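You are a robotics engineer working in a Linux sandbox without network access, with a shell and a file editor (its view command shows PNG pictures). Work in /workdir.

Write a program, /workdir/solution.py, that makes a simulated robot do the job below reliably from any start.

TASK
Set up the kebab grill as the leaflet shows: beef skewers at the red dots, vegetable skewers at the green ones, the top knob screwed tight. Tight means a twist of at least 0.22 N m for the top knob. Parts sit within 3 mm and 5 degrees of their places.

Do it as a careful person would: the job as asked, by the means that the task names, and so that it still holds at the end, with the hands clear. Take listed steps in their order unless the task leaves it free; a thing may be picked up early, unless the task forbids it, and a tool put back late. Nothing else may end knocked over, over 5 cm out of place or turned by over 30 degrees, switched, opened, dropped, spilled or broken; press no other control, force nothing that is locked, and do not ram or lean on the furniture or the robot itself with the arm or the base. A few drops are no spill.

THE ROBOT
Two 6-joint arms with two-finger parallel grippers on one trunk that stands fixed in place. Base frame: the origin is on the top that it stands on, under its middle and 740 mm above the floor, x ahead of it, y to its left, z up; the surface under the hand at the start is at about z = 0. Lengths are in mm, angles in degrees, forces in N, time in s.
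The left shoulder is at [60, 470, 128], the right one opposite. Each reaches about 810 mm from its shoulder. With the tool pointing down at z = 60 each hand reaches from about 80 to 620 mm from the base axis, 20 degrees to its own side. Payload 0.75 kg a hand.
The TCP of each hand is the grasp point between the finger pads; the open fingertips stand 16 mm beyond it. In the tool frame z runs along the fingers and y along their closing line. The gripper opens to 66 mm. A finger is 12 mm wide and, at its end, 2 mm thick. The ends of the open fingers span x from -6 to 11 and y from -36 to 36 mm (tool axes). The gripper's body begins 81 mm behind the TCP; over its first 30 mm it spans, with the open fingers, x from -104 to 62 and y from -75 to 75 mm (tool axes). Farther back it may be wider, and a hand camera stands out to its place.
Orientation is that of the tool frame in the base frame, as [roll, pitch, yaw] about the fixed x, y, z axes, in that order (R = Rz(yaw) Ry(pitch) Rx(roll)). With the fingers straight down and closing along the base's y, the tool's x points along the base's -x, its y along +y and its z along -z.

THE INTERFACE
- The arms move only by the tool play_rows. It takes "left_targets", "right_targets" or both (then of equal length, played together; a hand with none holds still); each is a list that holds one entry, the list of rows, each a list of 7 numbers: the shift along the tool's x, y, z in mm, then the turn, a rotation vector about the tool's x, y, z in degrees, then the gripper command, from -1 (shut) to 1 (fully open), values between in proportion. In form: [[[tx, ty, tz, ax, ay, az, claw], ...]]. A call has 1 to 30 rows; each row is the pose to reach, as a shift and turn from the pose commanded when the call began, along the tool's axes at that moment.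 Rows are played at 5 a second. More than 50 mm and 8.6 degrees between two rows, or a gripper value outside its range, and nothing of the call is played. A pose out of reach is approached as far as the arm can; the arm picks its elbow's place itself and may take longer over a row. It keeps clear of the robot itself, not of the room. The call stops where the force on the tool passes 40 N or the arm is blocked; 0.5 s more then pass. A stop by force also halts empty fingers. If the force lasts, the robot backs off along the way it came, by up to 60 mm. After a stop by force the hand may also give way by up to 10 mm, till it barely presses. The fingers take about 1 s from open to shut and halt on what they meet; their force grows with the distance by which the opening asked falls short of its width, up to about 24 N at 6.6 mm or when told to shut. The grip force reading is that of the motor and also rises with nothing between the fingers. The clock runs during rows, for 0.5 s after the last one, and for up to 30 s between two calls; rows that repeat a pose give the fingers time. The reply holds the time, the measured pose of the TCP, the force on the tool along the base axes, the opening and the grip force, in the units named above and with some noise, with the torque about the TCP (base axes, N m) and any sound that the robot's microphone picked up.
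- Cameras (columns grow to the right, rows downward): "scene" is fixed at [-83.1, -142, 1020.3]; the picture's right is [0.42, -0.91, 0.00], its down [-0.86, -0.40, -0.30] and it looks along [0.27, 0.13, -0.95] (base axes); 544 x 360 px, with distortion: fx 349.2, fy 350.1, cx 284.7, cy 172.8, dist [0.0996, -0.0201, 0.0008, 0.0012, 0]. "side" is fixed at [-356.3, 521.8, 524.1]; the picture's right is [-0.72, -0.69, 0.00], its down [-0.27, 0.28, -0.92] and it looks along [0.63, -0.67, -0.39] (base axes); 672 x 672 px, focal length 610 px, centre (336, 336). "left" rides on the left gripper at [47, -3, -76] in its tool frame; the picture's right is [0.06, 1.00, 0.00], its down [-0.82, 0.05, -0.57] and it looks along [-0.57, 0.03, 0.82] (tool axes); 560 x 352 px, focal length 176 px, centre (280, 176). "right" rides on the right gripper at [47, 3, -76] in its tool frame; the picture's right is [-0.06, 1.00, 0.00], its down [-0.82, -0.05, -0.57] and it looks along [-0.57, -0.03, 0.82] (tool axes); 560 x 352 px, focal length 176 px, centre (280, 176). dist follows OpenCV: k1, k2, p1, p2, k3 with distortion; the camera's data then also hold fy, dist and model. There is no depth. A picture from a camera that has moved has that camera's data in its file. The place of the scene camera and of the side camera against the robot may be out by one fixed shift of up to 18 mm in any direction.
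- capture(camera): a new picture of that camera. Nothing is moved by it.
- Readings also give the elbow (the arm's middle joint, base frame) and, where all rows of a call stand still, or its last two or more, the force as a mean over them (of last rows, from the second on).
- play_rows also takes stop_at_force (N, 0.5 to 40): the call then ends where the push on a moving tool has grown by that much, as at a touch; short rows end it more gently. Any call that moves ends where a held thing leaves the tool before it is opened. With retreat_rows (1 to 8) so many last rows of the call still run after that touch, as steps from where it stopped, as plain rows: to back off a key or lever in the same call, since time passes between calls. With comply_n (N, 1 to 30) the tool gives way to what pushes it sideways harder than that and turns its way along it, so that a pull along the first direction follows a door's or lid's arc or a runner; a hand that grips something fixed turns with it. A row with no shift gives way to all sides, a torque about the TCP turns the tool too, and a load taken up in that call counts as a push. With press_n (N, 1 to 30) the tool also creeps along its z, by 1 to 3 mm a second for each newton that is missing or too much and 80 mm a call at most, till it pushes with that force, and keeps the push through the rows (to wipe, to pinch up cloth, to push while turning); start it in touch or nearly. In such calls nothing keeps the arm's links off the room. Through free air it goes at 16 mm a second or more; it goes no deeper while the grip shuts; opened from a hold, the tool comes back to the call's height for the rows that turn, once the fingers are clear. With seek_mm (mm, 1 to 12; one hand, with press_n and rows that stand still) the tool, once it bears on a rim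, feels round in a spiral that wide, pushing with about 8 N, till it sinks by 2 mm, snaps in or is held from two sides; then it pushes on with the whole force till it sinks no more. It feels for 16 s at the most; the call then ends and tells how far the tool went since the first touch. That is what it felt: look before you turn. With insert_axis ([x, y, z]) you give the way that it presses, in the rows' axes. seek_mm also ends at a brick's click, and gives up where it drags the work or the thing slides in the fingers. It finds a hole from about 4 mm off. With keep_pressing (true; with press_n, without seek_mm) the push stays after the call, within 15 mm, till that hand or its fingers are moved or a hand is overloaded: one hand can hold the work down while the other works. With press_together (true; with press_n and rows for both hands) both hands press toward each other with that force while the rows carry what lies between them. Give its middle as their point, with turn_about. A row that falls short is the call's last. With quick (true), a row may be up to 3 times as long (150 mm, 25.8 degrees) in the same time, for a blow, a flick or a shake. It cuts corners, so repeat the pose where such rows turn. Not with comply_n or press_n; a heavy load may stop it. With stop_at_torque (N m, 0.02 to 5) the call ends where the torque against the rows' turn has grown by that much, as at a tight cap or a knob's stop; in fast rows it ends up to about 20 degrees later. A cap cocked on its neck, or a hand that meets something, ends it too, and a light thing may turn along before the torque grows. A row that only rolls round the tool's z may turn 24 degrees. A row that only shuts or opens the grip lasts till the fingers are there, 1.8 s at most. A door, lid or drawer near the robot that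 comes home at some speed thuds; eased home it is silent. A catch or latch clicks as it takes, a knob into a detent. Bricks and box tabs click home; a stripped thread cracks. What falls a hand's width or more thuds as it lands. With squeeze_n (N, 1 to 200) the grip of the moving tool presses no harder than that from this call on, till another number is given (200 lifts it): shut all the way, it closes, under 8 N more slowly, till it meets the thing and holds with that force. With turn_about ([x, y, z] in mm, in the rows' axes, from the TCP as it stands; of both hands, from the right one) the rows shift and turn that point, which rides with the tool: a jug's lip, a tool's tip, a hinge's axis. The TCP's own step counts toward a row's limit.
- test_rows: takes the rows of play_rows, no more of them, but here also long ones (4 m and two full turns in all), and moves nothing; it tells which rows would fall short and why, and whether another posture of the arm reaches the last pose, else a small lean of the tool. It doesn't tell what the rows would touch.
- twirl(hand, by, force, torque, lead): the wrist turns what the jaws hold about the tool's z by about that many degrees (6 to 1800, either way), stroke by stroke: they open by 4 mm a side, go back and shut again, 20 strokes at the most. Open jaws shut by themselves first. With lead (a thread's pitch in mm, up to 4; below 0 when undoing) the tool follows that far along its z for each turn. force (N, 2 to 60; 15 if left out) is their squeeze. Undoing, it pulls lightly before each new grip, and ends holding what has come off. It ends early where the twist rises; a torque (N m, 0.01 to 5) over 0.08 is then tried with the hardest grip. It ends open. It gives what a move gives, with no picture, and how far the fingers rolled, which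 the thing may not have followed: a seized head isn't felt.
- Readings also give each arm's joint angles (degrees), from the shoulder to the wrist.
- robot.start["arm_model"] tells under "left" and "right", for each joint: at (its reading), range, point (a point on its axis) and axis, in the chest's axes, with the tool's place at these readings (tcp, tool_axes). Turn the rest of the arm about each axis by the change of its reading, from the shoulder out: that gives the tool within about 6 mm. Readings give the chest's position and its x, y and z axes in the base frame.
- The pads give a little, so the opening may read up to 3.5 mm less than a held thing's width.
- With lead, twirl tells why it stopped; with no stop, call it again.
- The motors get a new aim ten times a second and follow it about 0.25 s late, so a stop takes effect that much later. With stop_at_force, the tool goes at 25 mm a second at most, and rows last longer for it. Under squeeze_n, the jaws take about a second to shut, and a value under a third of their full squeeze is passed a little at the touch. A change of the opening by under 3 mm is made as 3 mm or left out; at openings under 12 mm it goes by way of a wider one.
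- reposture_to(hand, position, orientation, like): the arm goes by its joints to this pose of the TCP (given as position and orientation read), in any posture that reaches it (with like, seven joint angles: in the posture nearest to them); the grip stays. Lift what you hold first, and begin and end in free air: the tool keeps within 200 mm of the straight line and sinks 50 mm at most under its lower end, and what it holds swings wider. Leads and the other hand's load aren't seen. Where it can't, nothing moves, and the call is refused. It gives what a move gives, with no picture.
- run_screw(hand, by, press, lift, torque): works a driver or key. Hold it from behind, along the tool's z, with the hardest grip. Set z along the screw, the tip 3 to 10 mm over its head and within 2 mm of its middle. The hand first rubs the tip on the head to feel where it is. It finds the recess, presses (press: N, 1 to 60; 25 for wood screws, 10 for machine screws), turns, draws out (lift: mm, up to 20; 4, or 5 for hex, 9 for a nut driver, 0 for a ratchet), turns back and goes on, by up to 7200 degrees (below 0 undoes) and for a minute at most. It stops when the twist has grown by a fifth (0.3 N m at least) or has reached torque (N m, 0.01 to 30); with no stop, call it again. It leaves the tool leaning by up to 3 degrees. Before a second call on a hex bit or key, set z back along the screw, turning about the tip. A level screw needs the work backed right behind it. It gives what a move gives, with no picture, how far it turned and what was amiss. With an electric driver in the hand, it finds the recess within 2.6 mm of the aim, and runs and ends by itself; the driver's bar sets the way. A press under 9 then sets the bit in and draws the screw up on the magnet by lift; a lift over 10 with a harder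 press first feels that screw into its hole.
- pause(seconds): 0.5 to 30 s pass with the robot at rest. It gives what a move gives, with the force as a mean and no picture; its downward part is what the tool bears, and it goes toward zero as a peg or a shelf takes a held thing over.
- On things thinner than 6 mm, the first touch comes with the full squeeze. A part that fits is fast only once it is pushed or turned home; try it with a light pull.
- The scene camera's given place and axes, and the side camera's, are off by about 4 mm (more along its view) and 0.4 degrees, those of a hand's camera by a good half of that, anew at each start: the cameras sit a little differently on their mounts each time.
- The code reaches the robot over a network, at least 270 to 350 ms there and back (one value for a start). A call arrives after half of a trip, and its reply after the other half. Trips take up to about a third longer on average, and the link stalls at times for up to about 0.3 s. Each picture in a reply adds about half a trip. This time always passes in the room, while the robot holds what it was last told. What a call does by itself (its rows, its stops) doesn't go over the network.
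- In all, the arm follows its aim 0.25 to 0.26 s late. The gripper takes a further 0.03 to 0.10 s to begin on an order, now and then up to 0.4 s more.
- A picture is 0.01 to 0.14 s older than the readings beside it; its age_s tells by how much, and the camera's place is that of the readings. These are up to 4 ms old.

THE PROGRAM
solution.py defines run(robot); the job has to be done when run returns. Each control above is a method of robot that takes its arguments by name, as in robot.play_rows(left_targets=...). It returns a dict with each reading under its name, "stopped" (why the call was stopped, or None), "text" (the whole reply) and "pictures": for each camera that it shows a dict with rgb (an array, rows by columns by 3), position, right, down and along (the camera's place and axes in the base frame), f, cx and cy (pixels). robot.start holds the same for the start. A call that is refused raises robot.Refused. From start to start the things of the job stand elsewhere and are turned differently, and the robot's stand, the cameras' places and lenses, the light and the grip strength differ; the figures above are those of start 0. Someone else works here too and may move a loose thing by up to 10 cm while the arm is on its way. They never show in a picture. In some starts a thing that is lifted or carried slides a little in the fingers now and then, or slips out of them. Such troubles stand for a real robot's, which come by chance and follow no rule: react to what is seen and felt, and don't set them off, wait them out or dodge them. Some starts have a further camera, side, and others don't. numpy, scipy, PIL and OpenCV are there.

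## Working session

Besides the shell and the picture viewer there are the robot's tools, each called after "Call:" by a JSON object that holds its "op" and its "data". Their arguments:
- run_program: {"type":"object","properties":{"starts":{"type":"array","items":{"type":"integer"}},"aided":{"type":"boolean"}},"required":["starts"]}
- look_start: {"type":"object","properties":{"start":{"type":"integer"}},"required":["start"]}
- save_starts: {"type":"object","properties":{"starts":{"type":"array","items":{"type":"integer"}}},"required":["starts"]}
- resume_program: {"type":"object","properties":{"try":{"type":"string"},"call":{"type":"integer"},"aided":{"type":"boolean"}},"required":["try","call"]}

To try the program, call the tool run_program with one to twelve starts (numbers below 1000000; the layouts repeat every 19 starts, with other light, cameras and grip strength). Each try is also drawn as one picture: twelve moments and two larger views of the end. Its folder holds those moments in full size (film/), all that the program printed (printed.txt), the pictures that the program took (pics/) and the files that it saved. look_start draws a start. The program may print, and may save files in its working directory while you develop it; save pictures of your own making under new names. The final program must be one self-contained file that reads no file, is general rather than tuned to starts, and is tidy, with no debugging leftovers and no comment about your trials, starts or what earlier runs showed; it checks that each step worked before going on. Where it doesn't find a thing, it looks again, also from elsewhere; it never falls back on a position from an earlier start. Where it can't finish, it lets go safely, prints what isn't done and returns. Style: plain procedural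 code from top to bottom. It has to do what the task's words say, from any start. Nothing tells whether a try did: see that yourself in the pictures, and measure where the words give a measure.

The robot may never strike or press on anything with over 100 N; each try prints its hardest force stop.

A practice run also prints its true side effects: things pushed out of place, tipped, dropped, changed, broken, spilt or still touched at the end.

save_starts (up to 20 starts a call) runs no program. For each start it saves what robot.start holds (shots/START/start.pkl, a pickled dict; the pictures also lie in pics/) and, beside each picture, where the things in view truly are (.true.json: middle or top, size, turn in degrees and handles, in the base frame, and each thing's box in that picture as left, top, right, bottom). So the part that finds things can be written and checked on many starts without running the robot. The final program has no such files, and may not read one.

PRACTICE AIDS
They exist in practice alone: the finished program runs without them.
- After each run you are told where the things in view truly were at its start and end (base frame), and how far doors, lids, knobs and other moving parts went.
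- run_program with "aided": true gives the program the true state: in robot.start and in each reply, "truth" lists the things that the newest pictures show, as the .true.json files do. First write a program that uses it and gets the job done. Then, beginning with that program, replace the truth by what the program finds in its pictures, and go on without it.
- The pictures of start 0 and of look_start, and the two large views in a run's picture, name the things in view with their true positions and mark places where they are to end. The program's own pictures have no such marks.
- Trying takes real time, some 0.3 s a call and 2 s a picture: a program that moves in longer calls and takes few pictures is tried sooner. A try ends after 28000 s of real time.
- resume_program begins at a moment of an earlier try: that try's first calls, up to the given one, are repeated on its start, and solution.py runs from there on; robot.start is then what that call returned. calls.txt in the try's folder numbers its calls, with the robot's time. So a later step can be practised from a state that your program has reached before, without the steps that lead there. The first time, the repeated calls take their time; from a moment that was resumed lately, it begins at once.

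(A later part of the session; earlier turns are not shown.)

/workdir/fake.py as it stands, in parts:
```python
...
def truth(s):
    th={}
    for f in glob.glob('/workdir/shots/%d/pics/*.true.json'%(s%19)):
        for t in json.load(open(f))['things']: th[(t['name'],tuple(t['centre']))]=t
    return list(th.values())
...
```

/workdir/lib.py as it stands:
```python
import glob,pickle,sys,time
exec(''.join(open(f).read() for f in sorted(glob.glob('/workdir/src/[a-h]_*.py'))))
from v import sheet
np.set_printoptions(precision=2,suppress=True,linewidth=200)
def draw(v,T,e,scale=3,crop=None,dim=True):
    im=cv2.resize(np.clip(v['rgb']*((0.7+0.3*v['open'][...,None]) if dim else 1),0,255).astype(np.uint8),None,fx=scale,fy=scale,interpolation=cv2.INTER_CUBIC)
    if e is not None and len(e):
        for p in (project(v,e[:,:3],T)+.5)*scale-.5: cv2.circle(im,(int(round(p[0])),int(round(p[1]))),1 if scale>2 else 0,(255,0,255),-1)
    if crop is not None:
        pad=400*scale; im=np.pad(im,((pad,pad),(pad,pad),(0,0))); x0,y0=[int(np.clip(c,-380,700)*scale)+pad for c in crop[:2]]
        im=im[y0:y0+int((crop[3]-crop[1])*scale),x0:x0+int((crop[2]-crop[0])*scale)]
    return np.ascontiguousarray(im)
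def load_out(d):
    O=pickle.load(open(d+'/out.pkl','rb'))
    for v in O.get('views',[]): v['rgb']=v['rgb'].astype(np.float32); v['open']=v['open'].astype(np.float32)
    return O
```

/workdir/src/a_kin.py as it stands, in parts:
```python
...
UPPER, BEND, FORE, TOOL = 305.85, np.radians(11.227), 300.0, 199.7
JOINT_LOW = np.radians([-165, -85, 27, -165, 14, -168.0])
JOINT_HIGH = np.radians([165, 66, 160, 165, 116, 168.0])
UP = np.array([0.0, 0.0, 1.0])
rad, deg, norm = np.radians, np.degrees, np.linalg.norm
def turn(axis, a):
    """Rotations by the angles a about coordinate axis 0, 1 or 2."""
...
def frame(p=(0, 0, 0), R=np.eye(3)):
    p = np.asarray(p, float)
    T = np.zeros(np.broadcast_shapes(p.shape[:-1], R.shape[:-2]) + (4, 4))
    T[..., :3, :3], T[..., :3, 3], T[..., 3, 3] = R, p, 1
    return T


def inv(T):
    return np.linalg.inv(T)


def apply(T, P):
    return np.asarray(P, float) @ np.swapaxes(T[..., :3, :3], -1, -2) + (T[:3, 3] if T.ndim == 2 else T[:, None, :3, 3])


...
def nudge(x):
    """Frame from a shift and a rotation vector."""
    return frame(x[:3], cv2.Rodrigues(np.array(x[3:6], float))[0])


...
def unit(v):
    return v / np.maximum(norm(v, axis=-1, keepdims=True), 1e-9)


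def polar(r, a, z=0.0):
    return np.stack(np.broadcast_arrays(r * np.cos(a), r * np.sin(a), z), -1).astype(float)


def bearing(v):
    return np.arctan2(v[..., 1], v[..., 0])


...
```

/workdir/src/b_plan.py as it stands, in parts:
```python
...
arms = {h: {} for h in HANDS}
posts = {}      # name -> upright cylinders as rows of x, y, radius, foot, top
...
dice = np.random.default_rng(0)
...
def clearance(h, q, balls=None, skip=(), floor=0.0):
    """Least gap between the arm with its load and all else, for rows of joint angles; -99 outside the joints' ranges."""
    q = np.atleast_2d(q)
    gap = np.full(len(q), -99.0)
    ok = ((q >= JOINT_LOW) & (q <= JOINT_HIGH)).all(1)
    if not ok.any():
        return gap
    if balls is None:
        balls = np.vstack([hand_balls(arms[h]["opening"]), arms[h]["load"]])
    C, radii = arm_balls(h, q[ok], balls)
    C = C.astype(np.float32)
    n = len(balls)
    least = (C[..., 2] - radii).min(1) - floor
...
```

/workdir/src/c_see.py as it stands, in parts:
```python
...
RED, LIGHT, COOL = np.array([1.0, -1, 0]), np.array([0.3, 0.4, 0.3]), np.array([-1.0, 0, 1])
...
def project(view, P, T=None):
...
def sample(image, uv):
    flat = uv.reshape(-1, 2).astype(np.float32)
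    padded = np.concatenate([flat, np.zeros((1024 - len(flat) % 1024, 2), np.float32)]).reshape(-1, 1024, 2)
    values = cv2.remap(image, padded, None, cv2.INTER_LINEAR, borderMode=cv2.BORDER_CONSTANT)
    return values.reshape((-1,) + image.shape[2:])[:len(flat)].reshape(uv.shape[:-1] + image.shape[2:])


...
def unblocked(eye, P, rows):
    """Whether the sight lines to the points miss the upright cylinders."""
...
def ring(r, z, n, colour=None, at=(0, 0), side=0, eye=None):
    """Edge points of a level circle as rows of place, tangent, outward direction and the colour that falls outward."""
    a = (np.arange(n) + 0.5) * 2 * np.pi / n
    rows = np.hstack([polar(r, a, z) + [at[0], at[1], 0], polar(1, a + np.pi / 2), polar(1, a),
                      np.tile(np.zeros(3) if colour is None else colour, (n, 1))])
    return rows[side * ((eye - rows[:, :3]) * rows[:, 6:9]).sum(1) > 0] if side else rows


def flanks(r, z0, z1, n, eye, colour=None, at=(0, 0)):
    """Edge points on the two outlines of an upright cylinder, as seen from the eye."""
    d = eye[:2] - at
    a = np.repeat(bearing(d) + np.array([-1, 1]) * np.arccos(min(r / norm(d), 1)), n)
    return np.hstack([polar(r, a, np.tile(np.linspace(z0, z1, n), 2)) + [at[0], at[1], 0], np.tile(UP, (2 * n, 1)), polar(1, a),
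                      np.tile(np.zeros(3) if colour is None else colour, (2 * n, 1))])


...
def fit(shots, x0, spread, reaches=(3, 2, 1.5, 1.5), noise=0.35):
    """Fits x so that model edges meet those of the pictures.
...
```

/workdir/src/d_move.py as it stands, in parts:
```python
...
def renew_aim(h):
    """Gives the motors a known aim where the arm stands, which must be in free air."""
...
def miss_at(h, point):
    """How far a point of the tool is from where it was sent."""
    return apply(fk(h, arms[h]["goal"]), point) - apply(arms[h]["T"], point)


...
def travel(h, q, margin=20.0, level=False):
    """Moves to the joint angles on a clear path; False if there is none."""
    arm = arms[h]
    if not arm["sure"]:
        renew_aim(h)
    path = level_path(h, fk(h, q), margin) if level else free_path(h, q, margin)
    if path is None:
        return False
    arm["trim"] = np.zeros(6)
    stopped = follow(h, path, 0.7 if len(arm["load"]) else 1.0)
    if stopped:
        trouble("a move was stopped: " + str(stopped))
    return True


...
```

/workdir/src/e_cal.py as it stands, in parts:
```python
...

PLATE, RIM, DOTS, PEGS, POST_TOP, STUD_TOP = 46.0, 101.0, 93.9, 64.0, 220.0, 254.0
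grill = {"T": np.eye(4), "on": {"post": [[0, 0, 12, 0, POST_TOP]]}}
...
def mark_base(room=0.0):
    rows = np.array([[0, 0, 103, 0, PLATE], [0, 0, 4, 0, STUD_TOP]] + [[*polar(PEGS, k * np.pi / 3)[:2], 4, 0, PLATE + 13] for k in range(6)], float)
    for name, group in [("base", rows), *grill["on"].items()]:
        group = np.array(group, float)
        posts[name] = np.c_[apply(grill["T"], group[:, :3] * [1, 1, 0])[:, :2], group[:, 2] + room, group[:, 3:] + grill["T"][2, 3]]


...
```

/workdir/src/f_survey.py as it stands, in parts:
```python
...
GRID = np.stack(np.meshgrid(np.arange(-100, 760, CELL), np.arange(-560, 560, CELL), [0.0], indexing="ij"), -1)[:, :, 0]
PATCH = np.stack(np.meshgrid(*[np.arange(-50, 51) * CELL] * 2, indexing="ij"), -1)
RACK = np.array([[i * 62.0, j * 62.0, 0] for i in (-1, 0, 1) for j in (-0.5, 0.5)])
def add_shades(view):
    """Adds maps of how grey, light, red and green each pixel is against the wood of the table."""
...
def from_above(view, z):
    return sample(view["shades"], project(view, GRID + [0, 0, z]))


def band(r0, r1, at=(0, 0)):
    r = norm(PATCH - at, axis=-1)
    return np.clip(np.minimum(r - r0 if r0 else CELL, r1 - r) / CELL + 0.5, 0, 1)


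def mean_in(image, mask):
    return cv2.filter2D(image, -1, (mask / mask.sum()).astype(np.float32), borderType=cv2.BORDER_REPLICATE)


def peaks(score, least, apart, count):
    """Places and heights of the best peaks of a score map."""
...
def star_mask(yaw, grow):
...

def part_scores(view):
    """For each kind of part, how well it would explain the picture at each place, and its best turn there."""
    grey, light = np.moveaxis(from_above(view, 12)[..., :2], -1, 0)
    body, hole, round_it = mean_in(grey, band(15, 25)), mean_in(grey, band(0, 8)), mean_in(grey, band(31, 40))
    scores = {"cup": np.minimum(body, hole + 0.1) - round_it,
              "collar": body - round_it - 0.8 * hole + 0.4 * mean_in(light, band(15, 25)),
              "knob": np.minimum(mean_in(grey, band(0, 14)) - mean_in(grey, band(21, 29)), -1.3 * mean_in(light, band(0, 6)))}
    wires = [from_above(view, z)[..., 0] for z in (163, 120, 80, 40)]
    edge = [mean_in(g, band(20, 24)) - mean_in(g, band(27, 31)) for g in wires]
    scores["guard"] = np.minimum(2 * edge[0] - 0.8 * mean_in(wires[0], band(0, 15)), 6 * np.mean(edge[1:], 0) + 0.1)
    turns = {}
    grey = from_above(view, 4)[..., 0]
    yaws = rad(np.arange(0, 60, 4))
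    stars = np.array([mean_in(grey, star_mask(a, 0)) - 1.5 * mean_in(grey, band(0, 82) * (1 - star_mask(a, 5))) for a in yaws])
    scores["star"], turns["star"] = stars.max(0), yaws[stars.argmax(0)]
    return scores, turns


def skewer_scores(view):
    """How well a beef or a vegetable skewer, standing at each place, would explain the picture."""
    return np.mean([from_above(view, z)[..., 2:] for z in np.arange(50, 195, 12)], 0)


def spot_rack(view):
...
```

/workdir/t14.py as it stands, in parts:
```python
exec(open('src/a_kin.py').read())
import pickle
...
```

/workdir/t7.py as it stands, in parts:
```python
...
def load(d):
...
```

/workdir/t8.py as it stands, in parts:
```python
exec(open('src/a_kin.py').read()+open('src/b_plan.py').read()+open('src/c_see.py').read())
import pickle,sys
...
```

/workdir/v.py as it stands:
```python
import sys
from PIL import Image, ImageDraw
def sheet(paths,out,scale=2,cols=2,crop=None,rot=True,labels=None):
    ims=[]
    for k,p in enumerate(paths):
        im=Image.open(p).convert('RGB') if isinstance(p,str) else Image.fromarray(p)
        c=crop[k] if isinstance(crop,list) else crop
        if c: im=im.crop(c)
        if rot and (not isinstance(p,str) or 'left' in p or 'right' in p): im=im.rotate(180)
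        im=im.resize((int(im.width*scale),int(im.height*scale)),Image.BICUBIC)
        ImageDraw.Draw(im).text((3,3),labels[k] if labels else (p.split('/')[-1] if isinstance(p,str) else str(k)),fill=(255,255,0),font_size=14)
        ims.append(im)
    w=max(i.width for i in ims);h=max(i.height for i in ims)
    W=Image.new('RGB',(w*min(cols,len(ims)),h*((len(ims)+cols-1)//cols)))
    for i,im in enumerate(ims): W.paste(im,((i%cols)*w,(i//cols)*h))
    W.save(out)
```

View /workdir/view/a.png

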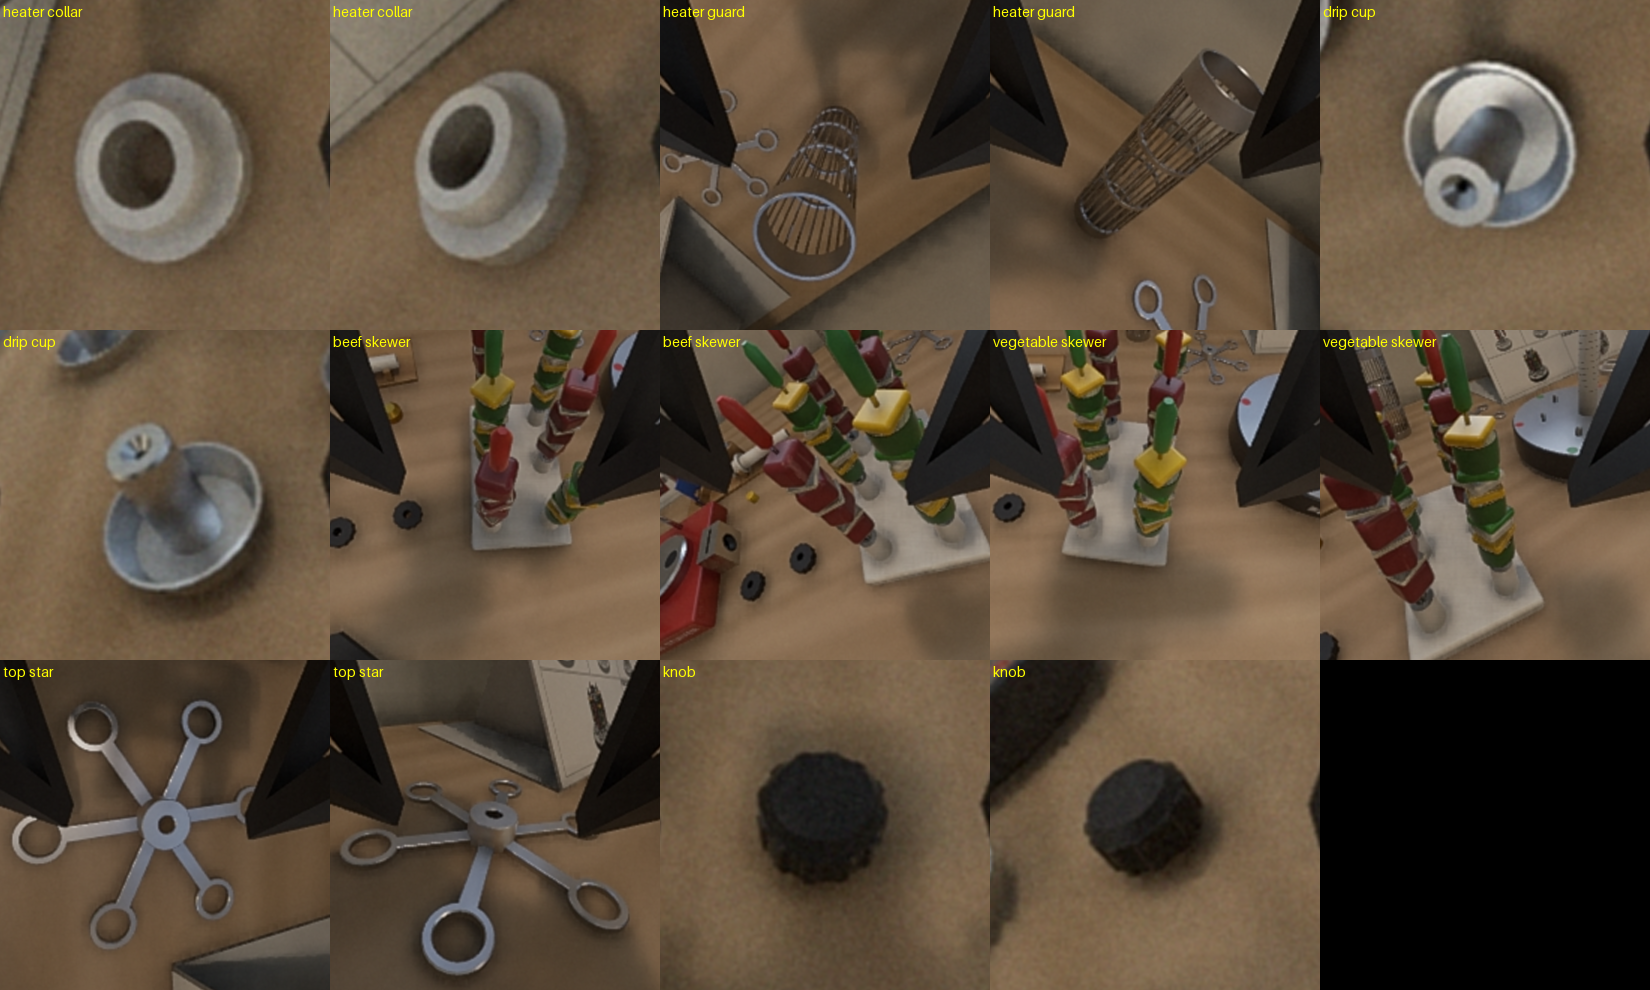

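```bash
cd /workdir && df -h /workdir | tail -1; head -5 runs/006_start0/calls.txt; grep -n capture runs/006_start0/calls.txt | head -3; ls runs/006_start0/pics | head -8; python - <<'E'
exec(open('lib.py').read()); exec(open('fake.py').read())
ims=[]
for s in (0,9,12,13):
    O=load_out('runs/006_start%d'%s); ims.append(O['views'][0]['rgb'].astype(np.uint8))
sheet(ims,'view/a.png',1.6,2,rot=False)
st=pickle.load(open('shots/0/start.pkl','rb')); print([j['range'] for j in st['arm_model']['left']['joints']] if 'joints' in st['arm_model']['left'] else st['arm_model']['left'])
E
```

```text
/dev/vda        252G  2.7G   79G   4% /
1 1.0 s reposture_to
2 2.8 s play_rows
3 4.0 s reposture_to
4 5.9 s play_rows
5 9.2 s play_rows
7:7 13.8 s capture
9:9 20.4 s capture
12:12 32.5 s capture
000_left.json
000_left.png
000_right.json
000_right.png
000_scene.json
000_scene.png
000_side.json
000_side.png
{'at': [49.7, 3.37, 0.0, 83.41, 0.04, 94.35, 49.41], 'range': [[-175.0, 175.0], [-104.0, 70.0], [0.0, 0.0], [2.0, 178.0], [-175.0, 175.0], [-105.0, 126.0], [-175.0, 175.0]], 'point': [[60.0, 470.0, -48.0], [60.0, 470.0, 0.0], [60.0, 470.0, 0.0], [109.9, 411.2, 296.0], [239.0, 258.9, 307.2], [303.6, 182.8, 312.9], [302.2, 184.3, 208.1]], 'axis': [[0.0, 0.0, -1.0], [0.7626, 0.6468, 0.0], [0.0, 0.0, 0.0], [0.7626, 0.6468, 0.0], [-0.6458, 0.7614, -0.0561], [0.7627, 0.6468, -0.0006], [0.0133, -0.0147, 0.9998]], 'slides': [False, False, False, False, False, False, False], 'tcp': [301.0, 185.7, 113.2], 'tool_axes': [[-0.9999, 0.0041, 0.0126], [0.0043, 0.9999, 0.0147], [-0.0125, 0.0147, -0.9998]]}
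```

View /workdir/view/a.png

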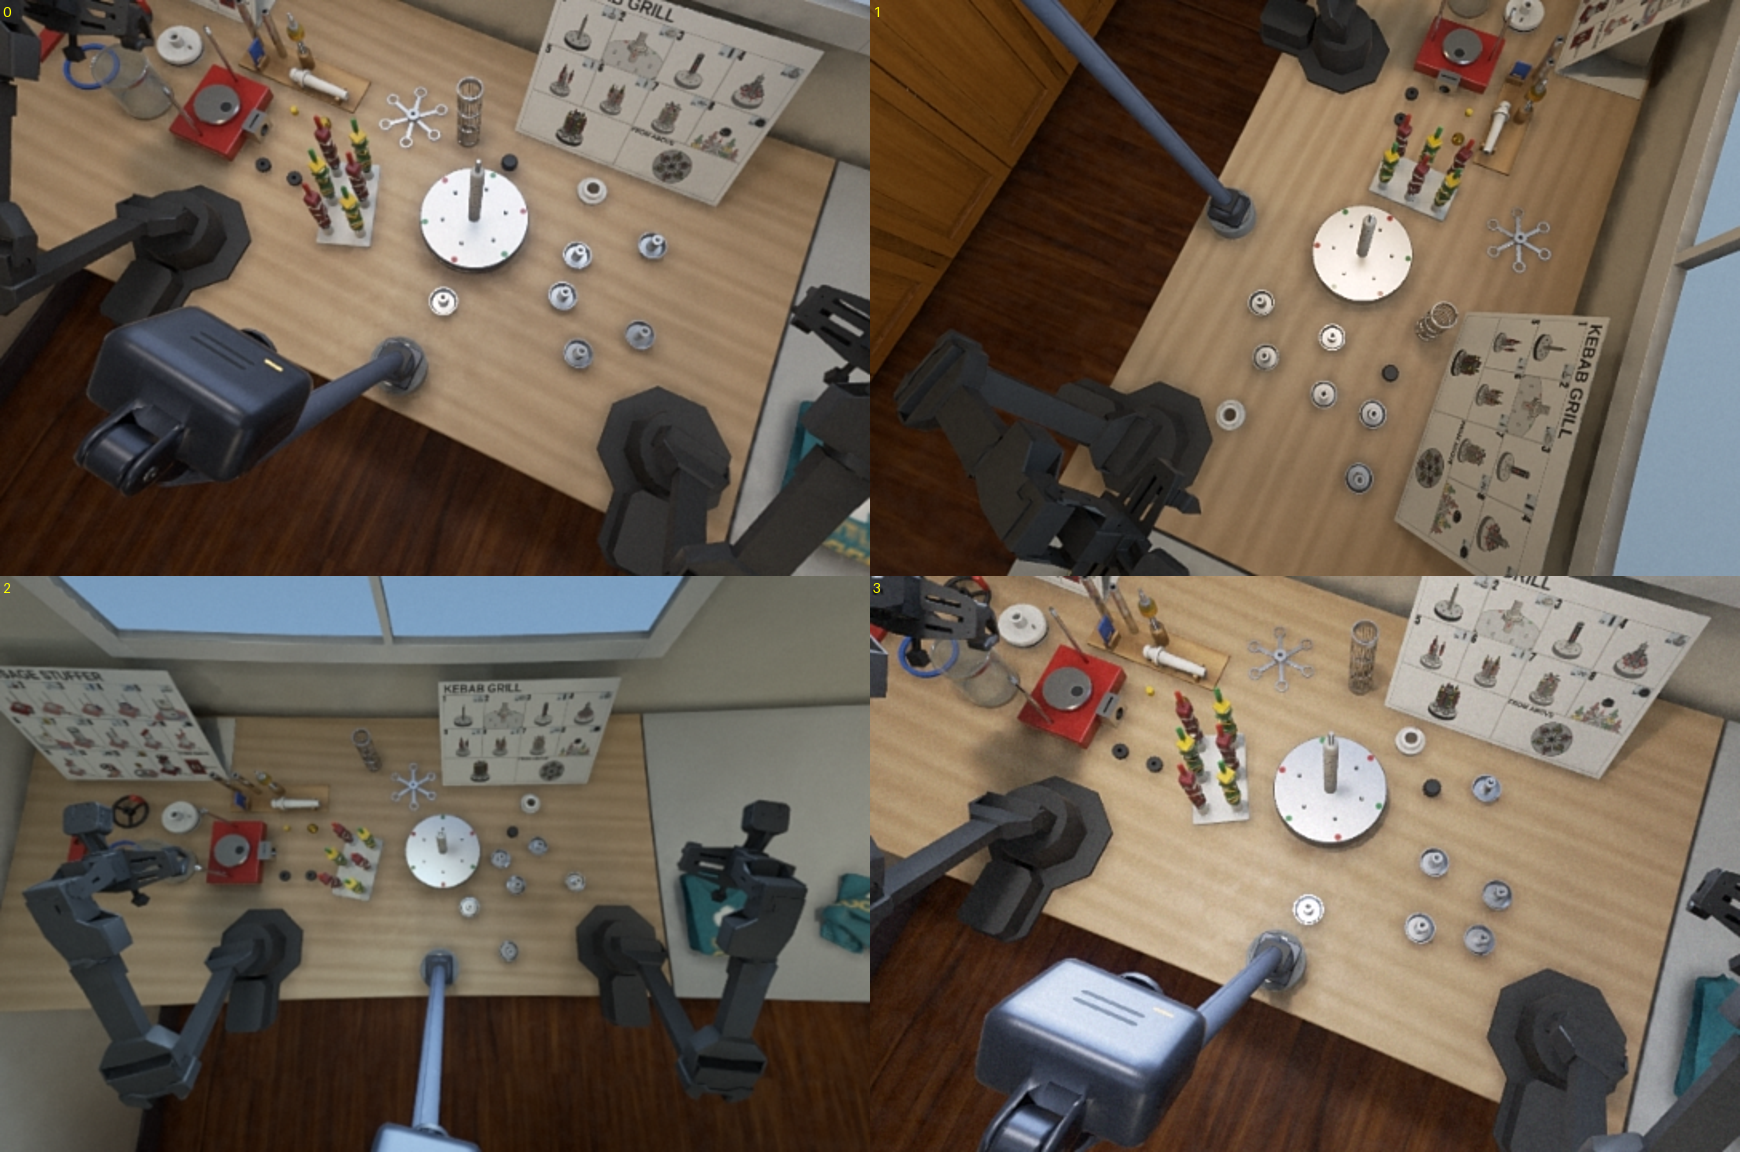

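```bash
cd /workdir && python - <<'E'
import re
def sub(f,a,b):
    s=open(f).read(); assert a in s,(f,a); open(f,'w').write(s.replace(a,b))
sub('src/e_cal.py','46.0, 101.0, 93.9, 64.0, 220.0, 254.0','45.0, 101.0, 93.9, 60.0, 220.0, 254.0')
sub('src/a_kin.py','np.radians([-165, -85, 27, -165, 14, -168.0])','np.radians([-168, -85, 27, -168, 14, -170.0])')
sub('src/a_kin.py','np.radians([165, 66, 160, 165, 116, 168.0])','np.radians([168, 66, 143, 168, 121, 170.0])')
sub('src/b_plan.py','ok = ((q >= JOINT_LOW) & (q <= JOINT_HIGH)).all(1)','ok = ((q - arms[h]["offset"] >= JOINT_LOW) & (q - arms[h]["offset"] <= JOINT_HIGH)).all(1)')
sub('src/d_move.py','''    if not arm["sure"]:
        renew_aim(h)
    path''','''    if not arm["sure"] or norm(miss_at(h, (0, 0, 0))) > 10:
        renew_aim(h)
    path''')
E
cat > src/f_parts.py <<'E'
# ---------------------------------------------------------------- the parts and how they look

SKEWERS = ("beef skewer", "vegetable skewer")
SHAPES = {"collar": [[28, 0, 10], [20, 0, 20]], "guard": [[23, 0, 164]], "cup": [[26, 0, 13], [10, 0, 42]],
          "star": [[73, 0, 4], [13, 0, 16]], "knob": [[17, 0, 22]], **{k: [[2, 0, 30], [19, 30, 150], [5, 150, 190]] for k in SKEWERS}}
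IN_RACK = 12.0
parts = []


def outline(edges, eye):
    """The edges that lie on the outline of a convex body."""
    normal = unit(np.cross(edges[:, 3:6], edges[:, :3] - eye))
    normal *= np.where((normal * edges[:, 6:9]).sum(1) < 0, -1, 1)[:, None]
    return edges[((normal @ edges[:, :3].T).max(1) - (normal * edges[:, :3]).sum(1)) < 0.15]


def part_edges(kind, T):
    """The edges of a part that a camera at T in its frame can see."""
    eye, solid = T[:3, 3], [[0, 0, 0.1, 0, 0.1]]
    if kind == "collar":
        edges = [ring(28, 10, 44), ring(18, 20, 30), ring(12.4, 20, 28), ring(28, 0.5, 40, side=1, eye=eye)]
        solid = [[0, 0, 19, 0, 18]]
    elif kind == "guard":
        edges = [ring(22.6, 164, 44), ring(21, 164, 44), flanks(22.6, 4, 160, 24, eye)]
        edges += [ring(22.6, z, 30, side=1, eye=eye) for z in (0, 13.5, 144)]
    elif kind == "cup":
        edges = [ring(26, 13, 50), ring(9.1, 42, 20), ring(4.7, 42, 10), ring(20.3, 2.9, 30, side=-1, eye=eye), flanks(9.9, 15, 38, 5, eye)]
        solid = [[0, 0, 9, 0, 41]]
    elif kind == "star":
        edges = [ring(12.7, 16, 24), ring(4.6, 16, 12)]
        for a in np.arange(6) * np.pi / 3:
            edges += [ring(12.2, 3.4, 12, at=polar(PEGS, a)[:2]), ring(9.2, 3.4, 12, at=polar(PEGS, a)[:2])]
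            edges += [[np.r_[polar(r, a, 3.6) + polar(3.7, a + s), polar(1, a), polar(1, a + s), 0, 0, 0]]
                      for r in (20, 28, 36, 44) for s in (-np.pi / 2, np.pi / 2)]
        solid = [[0, 0, 12, 0, 15]]
    elif kind == "knob":
        edges = [outline(np.vstack([ring(r, z, 40, -LIGHT) for r, z in ((13, 21.5), (16.3, 17), (16.3, 5))] + [flanks(16.3, 7, 15, 3, eye, -LIGHT)]), eye)]
    else:
        colour = RED if kind == SKEWERS[0] else -RED
        edges = [outline(np.vstack([ring(r, z, 24, colour) for r, z in ((2.7, 190), (4.8, 182), (4.8, 156))]
                                   + [flanks(4.8, 158, 180, 8, eye, colour), flanks(3.75, 186, 186, 1, eye, colour)]), eye)]
    edges = np.vstack(edges)
    return edges[unblocked(eye, edges[:, :3], solid)]


def edge_scores(view, edges, poses):
    """How well the picture shows the edges, for each of their poses against the camera."""
    if "slope" not in view:
        smooth = cv2.GaussianBlur(view["rgb"], (0, 0), 1.0)
        view["slope"] = [cv2.Sobel(smooth, -1, *d) / -8 for d in ((1, 0), (0, 1))]
    uv, ahead, outside = (project(view, apply(poses, edges[:, :3] + 0.2 * d), np.eye(4)) for d in (0, edges[:, 3:6], edges[:, 6:9]))
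    along = unit(ahead - uv)
    normal = along[..., ::-1] * [1, -1]
    normal *= np.where(((outside - uv) * normal).sum(-1, keepdims=True) < 0, -1, 1)
    gx, gy = (sample(g, uv) for g in view["slope"])
    fall, stray = (gx * n[..., :1] + gy * n[..., 1:] for n in (normal, along))
    s = np.where(edges[:, 9:].any(1), (fall * edges[:, 9:]).sum(-1), norm(fall, axis=-1) / 1.7) - norm(stray, axis=-1) / 1.7
    seen = sample(view["open"], uv) > 0.99
    return (seen * s / (np.abs(s) + 2)).sum(1) / np.maximum(seen.sum(1), 0.6 * len(edges))


def locate(views, kind, T, reach):
    """Looks for a standing part within reach of its supposed pose; returns its pose and the share of its edges that agree."""
    step = min(norm(v["T"][:3, 3] - apply(T, [0, 0, SHAPES[kind][-1][2]])) for v in views) / 90
    shifts = np.arange(-reach, reach + step, step)
    yaws = rad(np.arange(-30, 30, 3) if reach > 8 else np.arange(-6, 7, 2)) if kind == "star" else [0.0]
    x, y, yaw = (a.ravel() for a in np.meshgrid(shifts, shifts, yaws))
    poses = frame(np.c_[x, y, 0 * x] + T[:3, 3], turn(2, yaw) @ T[:3, :3])
    score = sum(edge_scores(v, part_edges(kind, inv(T) @ v["T"]), inv(v["T"]) @ poses) for v in views)
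    best = T, 0.0
    for _ in range(3):
        k = np.argmax(score)
        P = poses[k]
        shots = [(v, lambda u, v=v: inv(P @ nudge(u)) @ v["T"], lambda C: part_edges(kind, C)) for v in views]
        u, _, share, count = fit(shots, np.zeros(6), [4, 4, 0.6, 1e-4, 1e-4, 0.05 if kind == "star" else 1e-4])
        if count >= 12 and share > best[1] + 0.05:
            best = P @ nudge(u), share
        score[np.hypot(x - x[k], y - y[k]) < 3 * step] = -9
    return best

E
git init -q 2>/dev/null; mv src/f_survey.py src/g_survey.py
cat > t26.py <<'E'
exec(open('lib.py').read())
K={'heater collar':'collar','heater guard':'guard','drip cup':'cup','top star':'star','knob':'knob','beef skewer':'beef skewer','vegetable skewer':'vegetable skewer'}
ims=[];lab=[]
for s in (0,12,13):
    O=load_out('runs/006_start%d'%s); z=O['grill']['T'][2,3]+1; out={}
    for v in O['views']:
        if 'name' not in v: continue
        k=K[v['name']]; t0=time.time(); T,sh=locate([v],k,frame([*(v['p'][:2]+dice.uniform(-12,12,2)),z+(IN_RACK if 'skewer' in k else 0)]),24)
        out.setdefault(k,[]).append((T[:3,3]-[*v['p'][:2],z],round(sh,2),round(time.time()-t0,1)))
        C=inv(T)@v['T']; c=project(v,apply(T,[0,0,170 if 'skewer' in k else 120 if k=='guard' else 10])); r=95 if k in('guard','star') else 50
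        if s==13: ims.append(cv2.resize(draw(v,C,part_edges(k,C),3,(c[0]-r,c[1]-r,c[0]+r,c[1]+r),False),(300,300),interpolation=cv2.INTER_AREA)); lab.append('%.2f'%sh)
    for k in out: print(s,k,out[k])
sheet(ims,'view/a.png',1,5,labels=lab)
E
python t26.py
```

```text
0 collar [(array([0.99, 1.1 , 0.15]), 0.93, 0.1), (array([1.01, 0.41, 0.21]), 0.88, 0.2)]
0 guard [(array([-0.02,  2.92, -1.77]), 0.83, 0.2), (array([-0.14,  3.19, -2.27]), 0.76, 0.2)]
0 cup [(array([ 1.16, -0.94,  0.91]), 0.83, 0.1), (array([ 0.86, -0.7 , -0.72]), 0.88, 0.1)]
0 beef skewer [(array([ 0.86, -0.83, 11.74]), 0.83, 0.1), (array([ 1.1 , -1.62, 12.97]), 0.75, 0.1)]
0 vegetable skewer [(array([-0.13,  0.39, 11.69]), 0.75, 0.1), (array([ 1.89, -0.35, 11.88]), 0.85, 0.1)]
0 star [(array([-2.56,  2.81, -2.28]), 0.96, 4.7), (array([-2.18,  2.47, -2.37]), 0.9, 3.5)]
0 knob [(array([ 0.36, -1.69,  0.28]), 0.67, 0.1), (array([ 0.86, -2.46,  0.58]), 0.76, 0.1)]
12 collar [(array([2.79, 1.37, 0.91]), 0.97, 0.1), (array([2.33, 1.34, 1.3 ]), 0.85, 0.1)]
12 guard [(array([-1.19,  3.68,  0.29]), 0.87, 0.2), (array([-1.68,  2.98, -0.88]), 0.83, 0.2)]
12 cup [(array([ 2.03, -0.38,  0.03]), 0.87, 0.1), (array([ 1.71, -0.45, -0.7 ]), 0.89, 0.1)]
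12 beef skewer [(array([-0.84, -0.74, 12.13]), 0.97, 0.1), (array([-0.47, -1.08, 11.84]), 0.64, 0.1)]
12 vegetable skewer [(array([ 0.19, -1.18, 11.68]), 0.9, 0.1), (array([-2.85,  0.25, 12.71]), 0.75, 0.1)]
12 star [(array([-0.96,  1.45, -0.27]), 0.98, 4.6), (array([-0.62,  2.2 , -0.74]), 0.83, 2.7)]
12 knob [(array([-1.08,  0.35,  0.36]), 0.67, 0.1), (array([-0.77, -0.57,  1.04]), 0.87, 0.1)]
13 collar [(array([-2.11, -1.53, -0.2 ]), 0.91, 0.1), (array([-1.63, -1.2 ,  1.05]), 0.88, 0.1)]
13 guard [(array([-1.5 , -2.85, -1.46]), 0.88, 0.2), (array([-1.48, -2.18, -0.57]), 0.72, 0.1)]
13 cup [(array([-1.03,  3.49,  0.68]), 0.84, 0.1), (array([-0.97,  2.19,  0.24]), 0.86, 0.1)]
13 beef skewer [(array([ 2.69,  2.05, 11.82]), 0.93, 0.1), (array([ 1.2 ,  1.7 , 11.66]), 0.93, 0.1)]
13 vegetable skewer [(array([ 2.49,  1.45, 11.63]), 0.75, 0.1), (array([ 3.23,  1.11, 11.67]), 0.74, 0.1)]
13 star [(array([ 2.02, -1.92,  0.84]), 0.97, 3.9), (array([ 1.65, -1.06, -0.01]), 0.88, 3.3)]
13 knob [(array([-2.06,  2.13,  1.23]), 0.63, 0.1), (array([-2.88,  2.15,  1.18]), 0.85, 0.1)]
```

View /workdir/view/a.png

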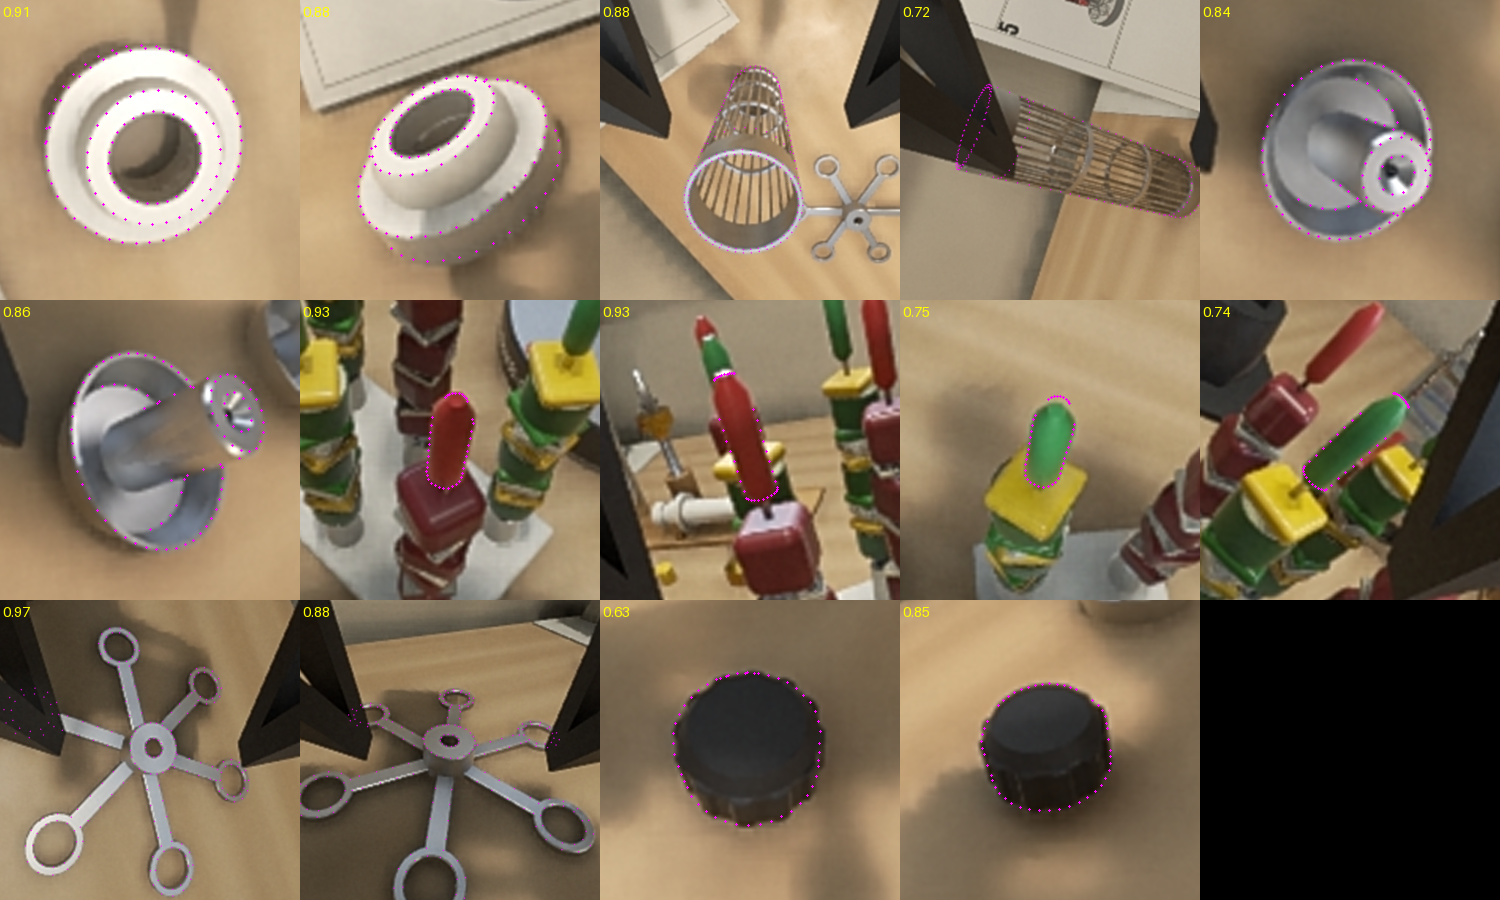

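```bash
cd /workdir && python - <<'E'
s=open('src/g_survey.py').read()
a=s.index('def part_scores'); b=s.index('def skewer_scores')
s=s[:a]+'''def ring_score(view, r, z):
    """How well the picture's edges run round a level circle about each place."""
    top = cv2.GaussianBlur(sample(view["rgb"], project(view, GRID + [0, 0, z])), (0, 0), 0.6)
    slope = ((cv2.Sobel(top, -1, 0, 1) + 1j * cv2.Sobel(top, -1, 1, 0)) ** 2).mean(-1) / 64
    slope /= np.abs(slope) + 9
    kernel = band(r - 2.5, r + 2.5)
    kernel = kernel * np.exp(2j * bearing(PATCH)) / kernel.sum()
    return sum(cv2.filter2D(np.float32(f(slope)), -1, np.float32(f(kernel))) for f in (np.real, np.imag))


def part_scores(view):
    """For each kind of part, how well it would explain the picture at each place, and how much this picture counts there."""
    grey, light = np.moveaxis(from_above(view, 12)[..., :2], -1, 0)
    body, hole, round_it = mean_in(grey, band(15, 25)), mean_in(grey, band(0, 8)), mean_in(grey, band(31, 40))
    scores = {"cup": np.minimum(body, hole + 0.1) - round_it,
              "collar": body - round_it - 0.8 * hole + 0.4 * mean_in(light, band(15, 25)),
              "knob": np.minimum(mean_in(grey, band(0, 14)) - mean_in(grey, band(21, 29)), -1.3 * mean_in(light, band(0, 6))),
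              "guard": ring_score(view, 22, 164)}
    grey = from_above(view, 4)[..., 0]
    scores["star"] = np.max([mean_in(grey, star_mask(a, 0)) - 1.5 * mean_in(grey, band(0, 82) * (1 - star_mask(a, 5)))
                             for a in rad(np.arange(0, 60, 5))], 0)
    eye = view["T"][:3, 3]
    steep = np.float32((eye[2] / norm(GRID - eye, axis=-1)) ** 4)
    return {kind: (score, steep * sample(view["open"], project(view, GRID + [0, 0, SHAPES[kind][0][2]]))) for kind, score in scores.items()}


'''+s[b:]
s+='''def best_views(views, kind, T, count=2):
    """The hand pictures that show a place best."""
    top = SHAPES[kind][-1][2]
    P = apply(T, np.r_[polar(SHAPES[kind][-1][0], np.arange(6.0), top), [[0, 0, top / 2]]])
    walls = [row for group in posts.values() for row in group if norm(row[:2] - T[:2, 3]) > 25]
    rated = [((sample(v["open"], project(v, P)) * unblocked(v["T"][:3, 3], P, walls)).mean() ** 4 * v["T"][2, 3]
              / norm(v["T"][:3, 3] - P[-1]) ** 2, i) for i, v in enumerate(views) if "hand" in v]
    return [views[i] for worth, i in sorted(rated, reverse=True)[:count] if worth > 4e-4]


def find_standing(views, kind, count, taken):
    """Poses of up to so many parts of a kind, away from the places that are taken."""
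    for view in views:
        if "scores" not in view:
            view["scores"] = part_scores(add_shades(view))
    score, weight = np.moveaxis([view["scores"][kind] for view in views], 1, 0)
    score = (score * weight).sum(0) / (weight.sum(0) + 0.2)
    score[(GRID[..., 0] < 40) | (np.abs(GRID[..., 1]) > 520)] = 0
    for x, y, r in taken:
        score[np.hypot(GRID[..., 0] - x, GRID[..., 1] - y) < r] = 0
    found = []
    for at, height in peaks(score, 0.08, 40, count + 3):
        T = frame(at + UP * grill["T"][2, 3])
        shown = best_views(views, kind, T)
        T, share = locate(shown, kind, T, 12) if shown else (T, 0)
        print("   ", kind, at[:2], round(height, 2), len(shown), round(share, 2), T[:3, 3])
        if share > 0.55:
            found.append((share + height, T))
    return [T for _, T in sorted(found, key=lambda f: -f[0])[:count]]

'''
open('src/g_survey.py','w').write(s)
E
cat > t27.py <<'E'
exec(open('lib.py').read()); exec(open('fake.py').read())
for s in (0,9,12,13):
    O=load_out('runs/006_start%d'%s); grill['T']=O['grill']['T']; mark_base(); V=O['views'][:15]
    print(s,[(t['name'][-6:],*t['centre'][:2]) for t in truth(s) if 'skew' not in t['name']]); t0=time.time()
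    R=spot_rack(add_shades(V[0])); posts['rack']=np.array([[*p[:2],19,0,200] for p in apply(R,RACK)])
    taken=[[*grill['T'][:2,3],115]]+[[*p[:2],45] for p in apply(R,RACK)]
    for k,n in (('guard',1),('collar',1),('knob',1),('star',1),('cup',6)): find_standing(V,k,n,taken)
    print(time.time()-t0)
E
python t27.py
```

```text
0 [('l base', 310.0, -8.0), ('collar', 470.0, -193.0), (' guard', 482.0, 81.0), ('ip cup', 156.0, -282.0), ('ip cup', 235.0, -370.0), ('ip cup', 408.0, -336.0), ('ip cup', 245.0, -218.0), ('ip cup', 331.0, -214.0), ('ip cup', 143.0, -20.0), ('p star', 478.0, 203.0)]
    guard [487.5  82.5] 0.61 2 0.79 [489.09  82.2   -4.34]
    guard [ 190.  -337.5] 0.55 2 0.35 [ 178.47 -351.25   -1.88]
    guard [ 122.5 -262.5] 0.53 2 0.21 [ 119.99 -265.     -2.48]
    guard [ 337.5 -307.5] 0.39 2 0.1 [ 335.77 -313.67   -2.12]
    collar [ 477.5 -190. ] 0.45 2 0.92 [ 477.   -191.56   -2.63]
    collar [505. 225.] 0.19 2 0.28 [497.42 225.77  -2.33]
    collar [447.5 175. ] 0.15 2 0.32 [436.97 175.04  -2.22]
    collar [467.5 240. ] 0.15 2 0.26 [463.01 240.97  -2.44]
    knob [467.5 -20. ] 0.65 2 0.98 [465.45 -18.15  -3.3 ]
    knob [252.5 355. ] 0.54 0 0 [252.5  355.    -2.45]
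    knob [247.5 425. ] 0.44 0 0 [247.5  425.    -2.45]
    knob [325. 490.] 0.37 1 0.45 [348.66 500.94  -2.56]
    star [480.  202.5] 0.63 2 0.97 [483.74 204.73  -2.19]
    star [ 417.5 -335. ] 0.25 2 0.21 [ 405.53 -321.7    -2.36]
    star [ 162.5 -287.5] 0.24 2 0.24 [ 176.22 -271.82   -2.34]
    star [ 242.5 -375. ] 0.24 2 0.29 [ 230.68 -377.61   -2.56]
    cup [147.5 -20. ] 0.88 2 0.76 [148.8  -20.09  -1.49]
    cup [ 252.5 -217.5] 0.84 2 0.78 [ 251.53 -218.75   -2.11]
    cup [ 337.5 -212.5] 0.84 2 0.69 [ 339.   -213.2    -2.48]
    cup [ 162.5 -282.5] 0.8 2 0.76 [ 163.35 -283.11   -1.85]
    cup [ 240. -370.] 0.74 2 0.69 [ 241.69 -370.05   -2.46]
    cup [ 415. -335.] 0.73 2 0.79 [ 414.42 -335.33   -2.76]
    cup [ 470.  -187.5] 0.67 2 0.46 [ 474.86 -190.03   -2.12]
    cup [40.   2.5] 0.33 2 0.38 [43.75 -8.68 -2.66]
    cup [562.5 -20. ] 0.31 2 0.35 [570.96 -14.9   -2.92]
14.279162168502808
9 [('l base', 289.0, 22.0), ('collar', 174.0, -372.0), (' guard', 469.0, -67.0), ('ip cup', 136.0, -150.0), ('ip cup', 444.0, -381.0), ('ip cup', 427.0, -265.0), ('ip cup', 191.0, -247.0), ('ip cup', 298.0, -159.0), ('ip cup', 326.0, -268.0), ('p star', 580.0, 189.0)]
    guard [ 200.  -357.5] 0.55 2 0.33 [ 185.91 -364.58   -1.32]
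    guard [472.5 -60. ] 0.5 2 0.69 [474.39 -62.    -1.87]
    guard [ 430. -365.] 0.43 2 0.18 [ 441.91 -363.76   -0.75]
    guard [ 527.5 -297.5] 0.38 2 0.29 [ 535.31 -292.69   -0.58]
    collar [ 175.  -367.5] 0.39 2 0.75 [ 182.94 -372.98    0.8 ]
    collar [537.5 180. ] 0.15 2 0.31 [540.03 169.92  -1.  ]
    collar [610. 205.] 0.11 2 0.31 [614.13 219.12  -0.7 ]
    collar [570. 155.] 0.09 2 0.26 [559.24 152.84  -0.25]
    knob [ 437.5 -175. ] 0.77 2 0.9 [ 437.   -173.92   -1.18]
    knob [315.  502.5] 0.45 0 0 [315.  502.5  -0.6]
    knob [ 462.5 -370. ] 0.38 2 0.4 [ 457.42 -367.43   -0.45]
    knob [ 427.5 -257.5] 0.35 2 0.5 [ 439.7  -254.55   -1.17]
    star [580. 195.] 0.61 2 0.84 [580.35 196.14   0.23]
    star [ 195. -250.] 0.24 2 0.12 [ 206.55 -262.74   -0.31]
    star [ 327.5 -272.5] 0.23 2 0.12 [ 318.03 -259.02   -1.08]
    star [ 440.  -262.5] 0.23 2 0.17 [ 425.84 -249.38   -0.62]
    cup [ 302.5 -155. ] 0.8 2 0.67 [ 303.88 -154.56   -0.02]
    cup [ 140.  -147.5] 0.72 2 0.61 [ 141.94 -149.32   -1.21]
    cup [ 432.5 -260. ] 0.72 2 0.64 [ 434.44 -260.09   -1.09]
    cup [ 332.5 -265. ] 0.71 2 0.72 [ 332.31 -264.03   -0.24]
    cup [ 195. -245.] 0.68 2 0.64 [ 196.97 -244.34   -1.18]
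    cup [ 445. -375.] 0.64 2 0.68 [ 453.15 -376.12   -0.8 ]
    cup [ 182.5 -362.5] 0.54 2 0.46 [ 181.79 -368.33   -0.48]
    cup [555. -15.] 0.28 2 0.23 [563.86 -15.89  -0.53]
    cup [  92.5 -387.5] 0.26 2 0.18 [ 102.43 -378.2    -0.65]
17.827760696411133
12 [('l base', 310.0, -10.0), ('collar', 452.0, -262.0), (' guard', 580.0, 194.0), ('ip cup', 216.0, -212.0), ('ip cup', 327.0, -277.0), ('ip cup', 291.0, -171.0), ('ip cup', 42.0, -184.0), ('ip cup', 157.0, -81.0), ('ip cup', 225.0, -374.0), ('p star', 511.0, 77.0)]
    guard [577.5 195. ] 0.5 2 0.81 [576.92 196.    -1.8 ]
    guard [ 202.5 -327.5] 0.45 0 0 [ 202.5 -327.5   -0.5]
    guard [287.5 407.5] 0.4 1 0.49 [285.95 392.77  -0.69]
    guard [  47.5 -165. ] 0.35 2 0.23 [  54.58 -175.56   -0.5 ]
    collar [ 452.5 -262.5] 0.51 2 0.9 [ 451.   -261.92    0.32]
    collar [ 290.  -172.5] 0.13 2 0.49 [ 287.5  -172.03   -1.44]
    collar [502.5 115. ] 0.13 2 0.21 [501.56 119.14  -0.51]
    collar [155.  -82.5] 0.11 2 0.61 [155.65 -82.84  -1.05]
    knob [ 367.5 -210. ] 0.82 2 1.0 [ 366.15 -207.87   -0.26]
    knob [247.5 430. ] 0.43 0 0 [247.5 430.   -0.5]
    knob [247.5 360. ] 0.36 0 0 [247.5 360.   -0.5]
    knob [  95.  -382.5] 0.3 2 0.28 [  97.3  -382.1    -0.33]
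    star [507.5  77.5] 0.68 2 0.92 [506.92  77.79   0.62]
    star [ 332.5 -277.5] 0.24 2 0.28 [ 331.92 -262.59   -0.52]
    star [ 225. -380.] 0.23 2 0.35 [ 241.03 -365.85   -0.47]
    star [  40.  -192.5] 0.21 2 0.24 [  47.37 -199.18   -0.58]
    cup [ 290.  -172.5] 0.88 2 0.82 [ 289.61 -172.08   -0.01]
    cup [ 325.  -277.5] 0.85 2 0.73 [ 325.49 -277.79   -0.07]
    cup [155.  -82.5] 0.84 2 0.77 [155.1  -82.28   0.04]
    cup [ 215.  -212.5] 0.81 2 0.8 [ 213.95 -213.07    0.14]
    cup [ 222.5 -375. ] 0.69 2 0.77 [ 225.57 -377.05   -0.61]
    cup [ 447.5 -255. ] 0.65 2 0.4 [ 449.22 -259.1    -0.6 ]
    cup [  40.  -187.5] 0.63 2 0.7 [  39.31 -186.89   -0.6 ]
    cup [320.  482.5] 0.5 0 0 [320.  482.5  -0.5]
    cup [527.5 -30. ] 0.3 2 0.26 [526.58 -27.31  -0.5 ]
12.880143880844116
13 [('l base', 316.0, 28.0), ('collar', 474.0, -73.0), (' guard', 555.0, 60.0), ('ip cup', 144.0, -208.0), ('ip cup', 163.0, -308.0), ('ip cup', 265.0, -192.0), ('ip cup', 102.0, -16.0), ('ip cup', 434.0, -235.0), ('ip cup', 250.0, -313.0), ('p star', 549.0, 226.0)]
    guard [ 112.5 -195. ] 0.57 1 0.35 [ 129.48 -204.65   -1.19]
    guard [ 127.5 -282.5] 0.49 2 0.35 [ 134.36 -295.01   -1.58]
    guard [ 202.5 -287.5] 0.47 2 0.31 [ 188.18 -302.77   -1.9 ]
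    guard [550.   57.5] 0.46 2 0.77 [555.73  59.15  -1.61]
    collar [475. -75.] 0.55 2 0.89 [472.72 -74.75   0.48]
    collar [520. 190.] 0.17 2 0.29 [511.27 190.57  -1.08]
    collar [562.5 250. ] 0.15 2 0.34 [555.79 247.19  -1.34]
    collar [100.  -17.5] 0.1 2 0.39 [ 97.69 -19.46  -1.54]
    knob [ 397.5 -145. ] 0.81 2 0.93 [ 396.18 -143.99   -0.32]
    knob [247.5 427.5] 0.47 0 0 [247.5  427.5   -1.16]
    knob [250. 355.] 0.46 0 0 [250.   355.    -1.16]
    knob [322.5 490. ] 0.39 0 0 [322.5  490.    -1.16]
    star [547.5 225. ] 0.55 2 0.76 [550.2  225.3   -1.95]
    star [ 262.5 -197.5] 0.26 2 0.17 [ 249.77 -194.24   -1.09]
    star [ 435.  -242.5] 0.24 2 0.19 [ 448.82 -226.74   -1.16]
    star [ 250.  -317.5] 0.24 2 0.18 [ 260.52 -300.74   -1.17]
    cup [ 262.5 -192.5] 0.88 2 0.88 [ 263.89 -192.83   -0.32]
    cup [ 142.5 -207.5] 0.88 2 0.73 [ 141.62 -207.2    -0.99]
    cup [100. -15.] 0.87 2 0.84 [100.66 -15.11   0.92]
    cup [ 247.5 -315. ] 0.85 2 0.78 [ 247.16 -314.46   -1.52]
    cup [ 160. -310.] 0.8 2 0.8 [ 160.53 -309.86   -1.48]
    cup [ 432.5 -237.5] 0.78 2 0.75 [ 431.26 -237.18   -0.77]
    cup [467.5 -72.5] 0.65 2 0.4 [472.54 -76.01  -0.71]
    cup [545. -25.] 0.37 2 0.27 [550.39  -9.77  -1.36]
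    cup [ 40. 390.] 0.3 2 0.24 [ 43.17 378.    -1.31]
14.852439880371094
```

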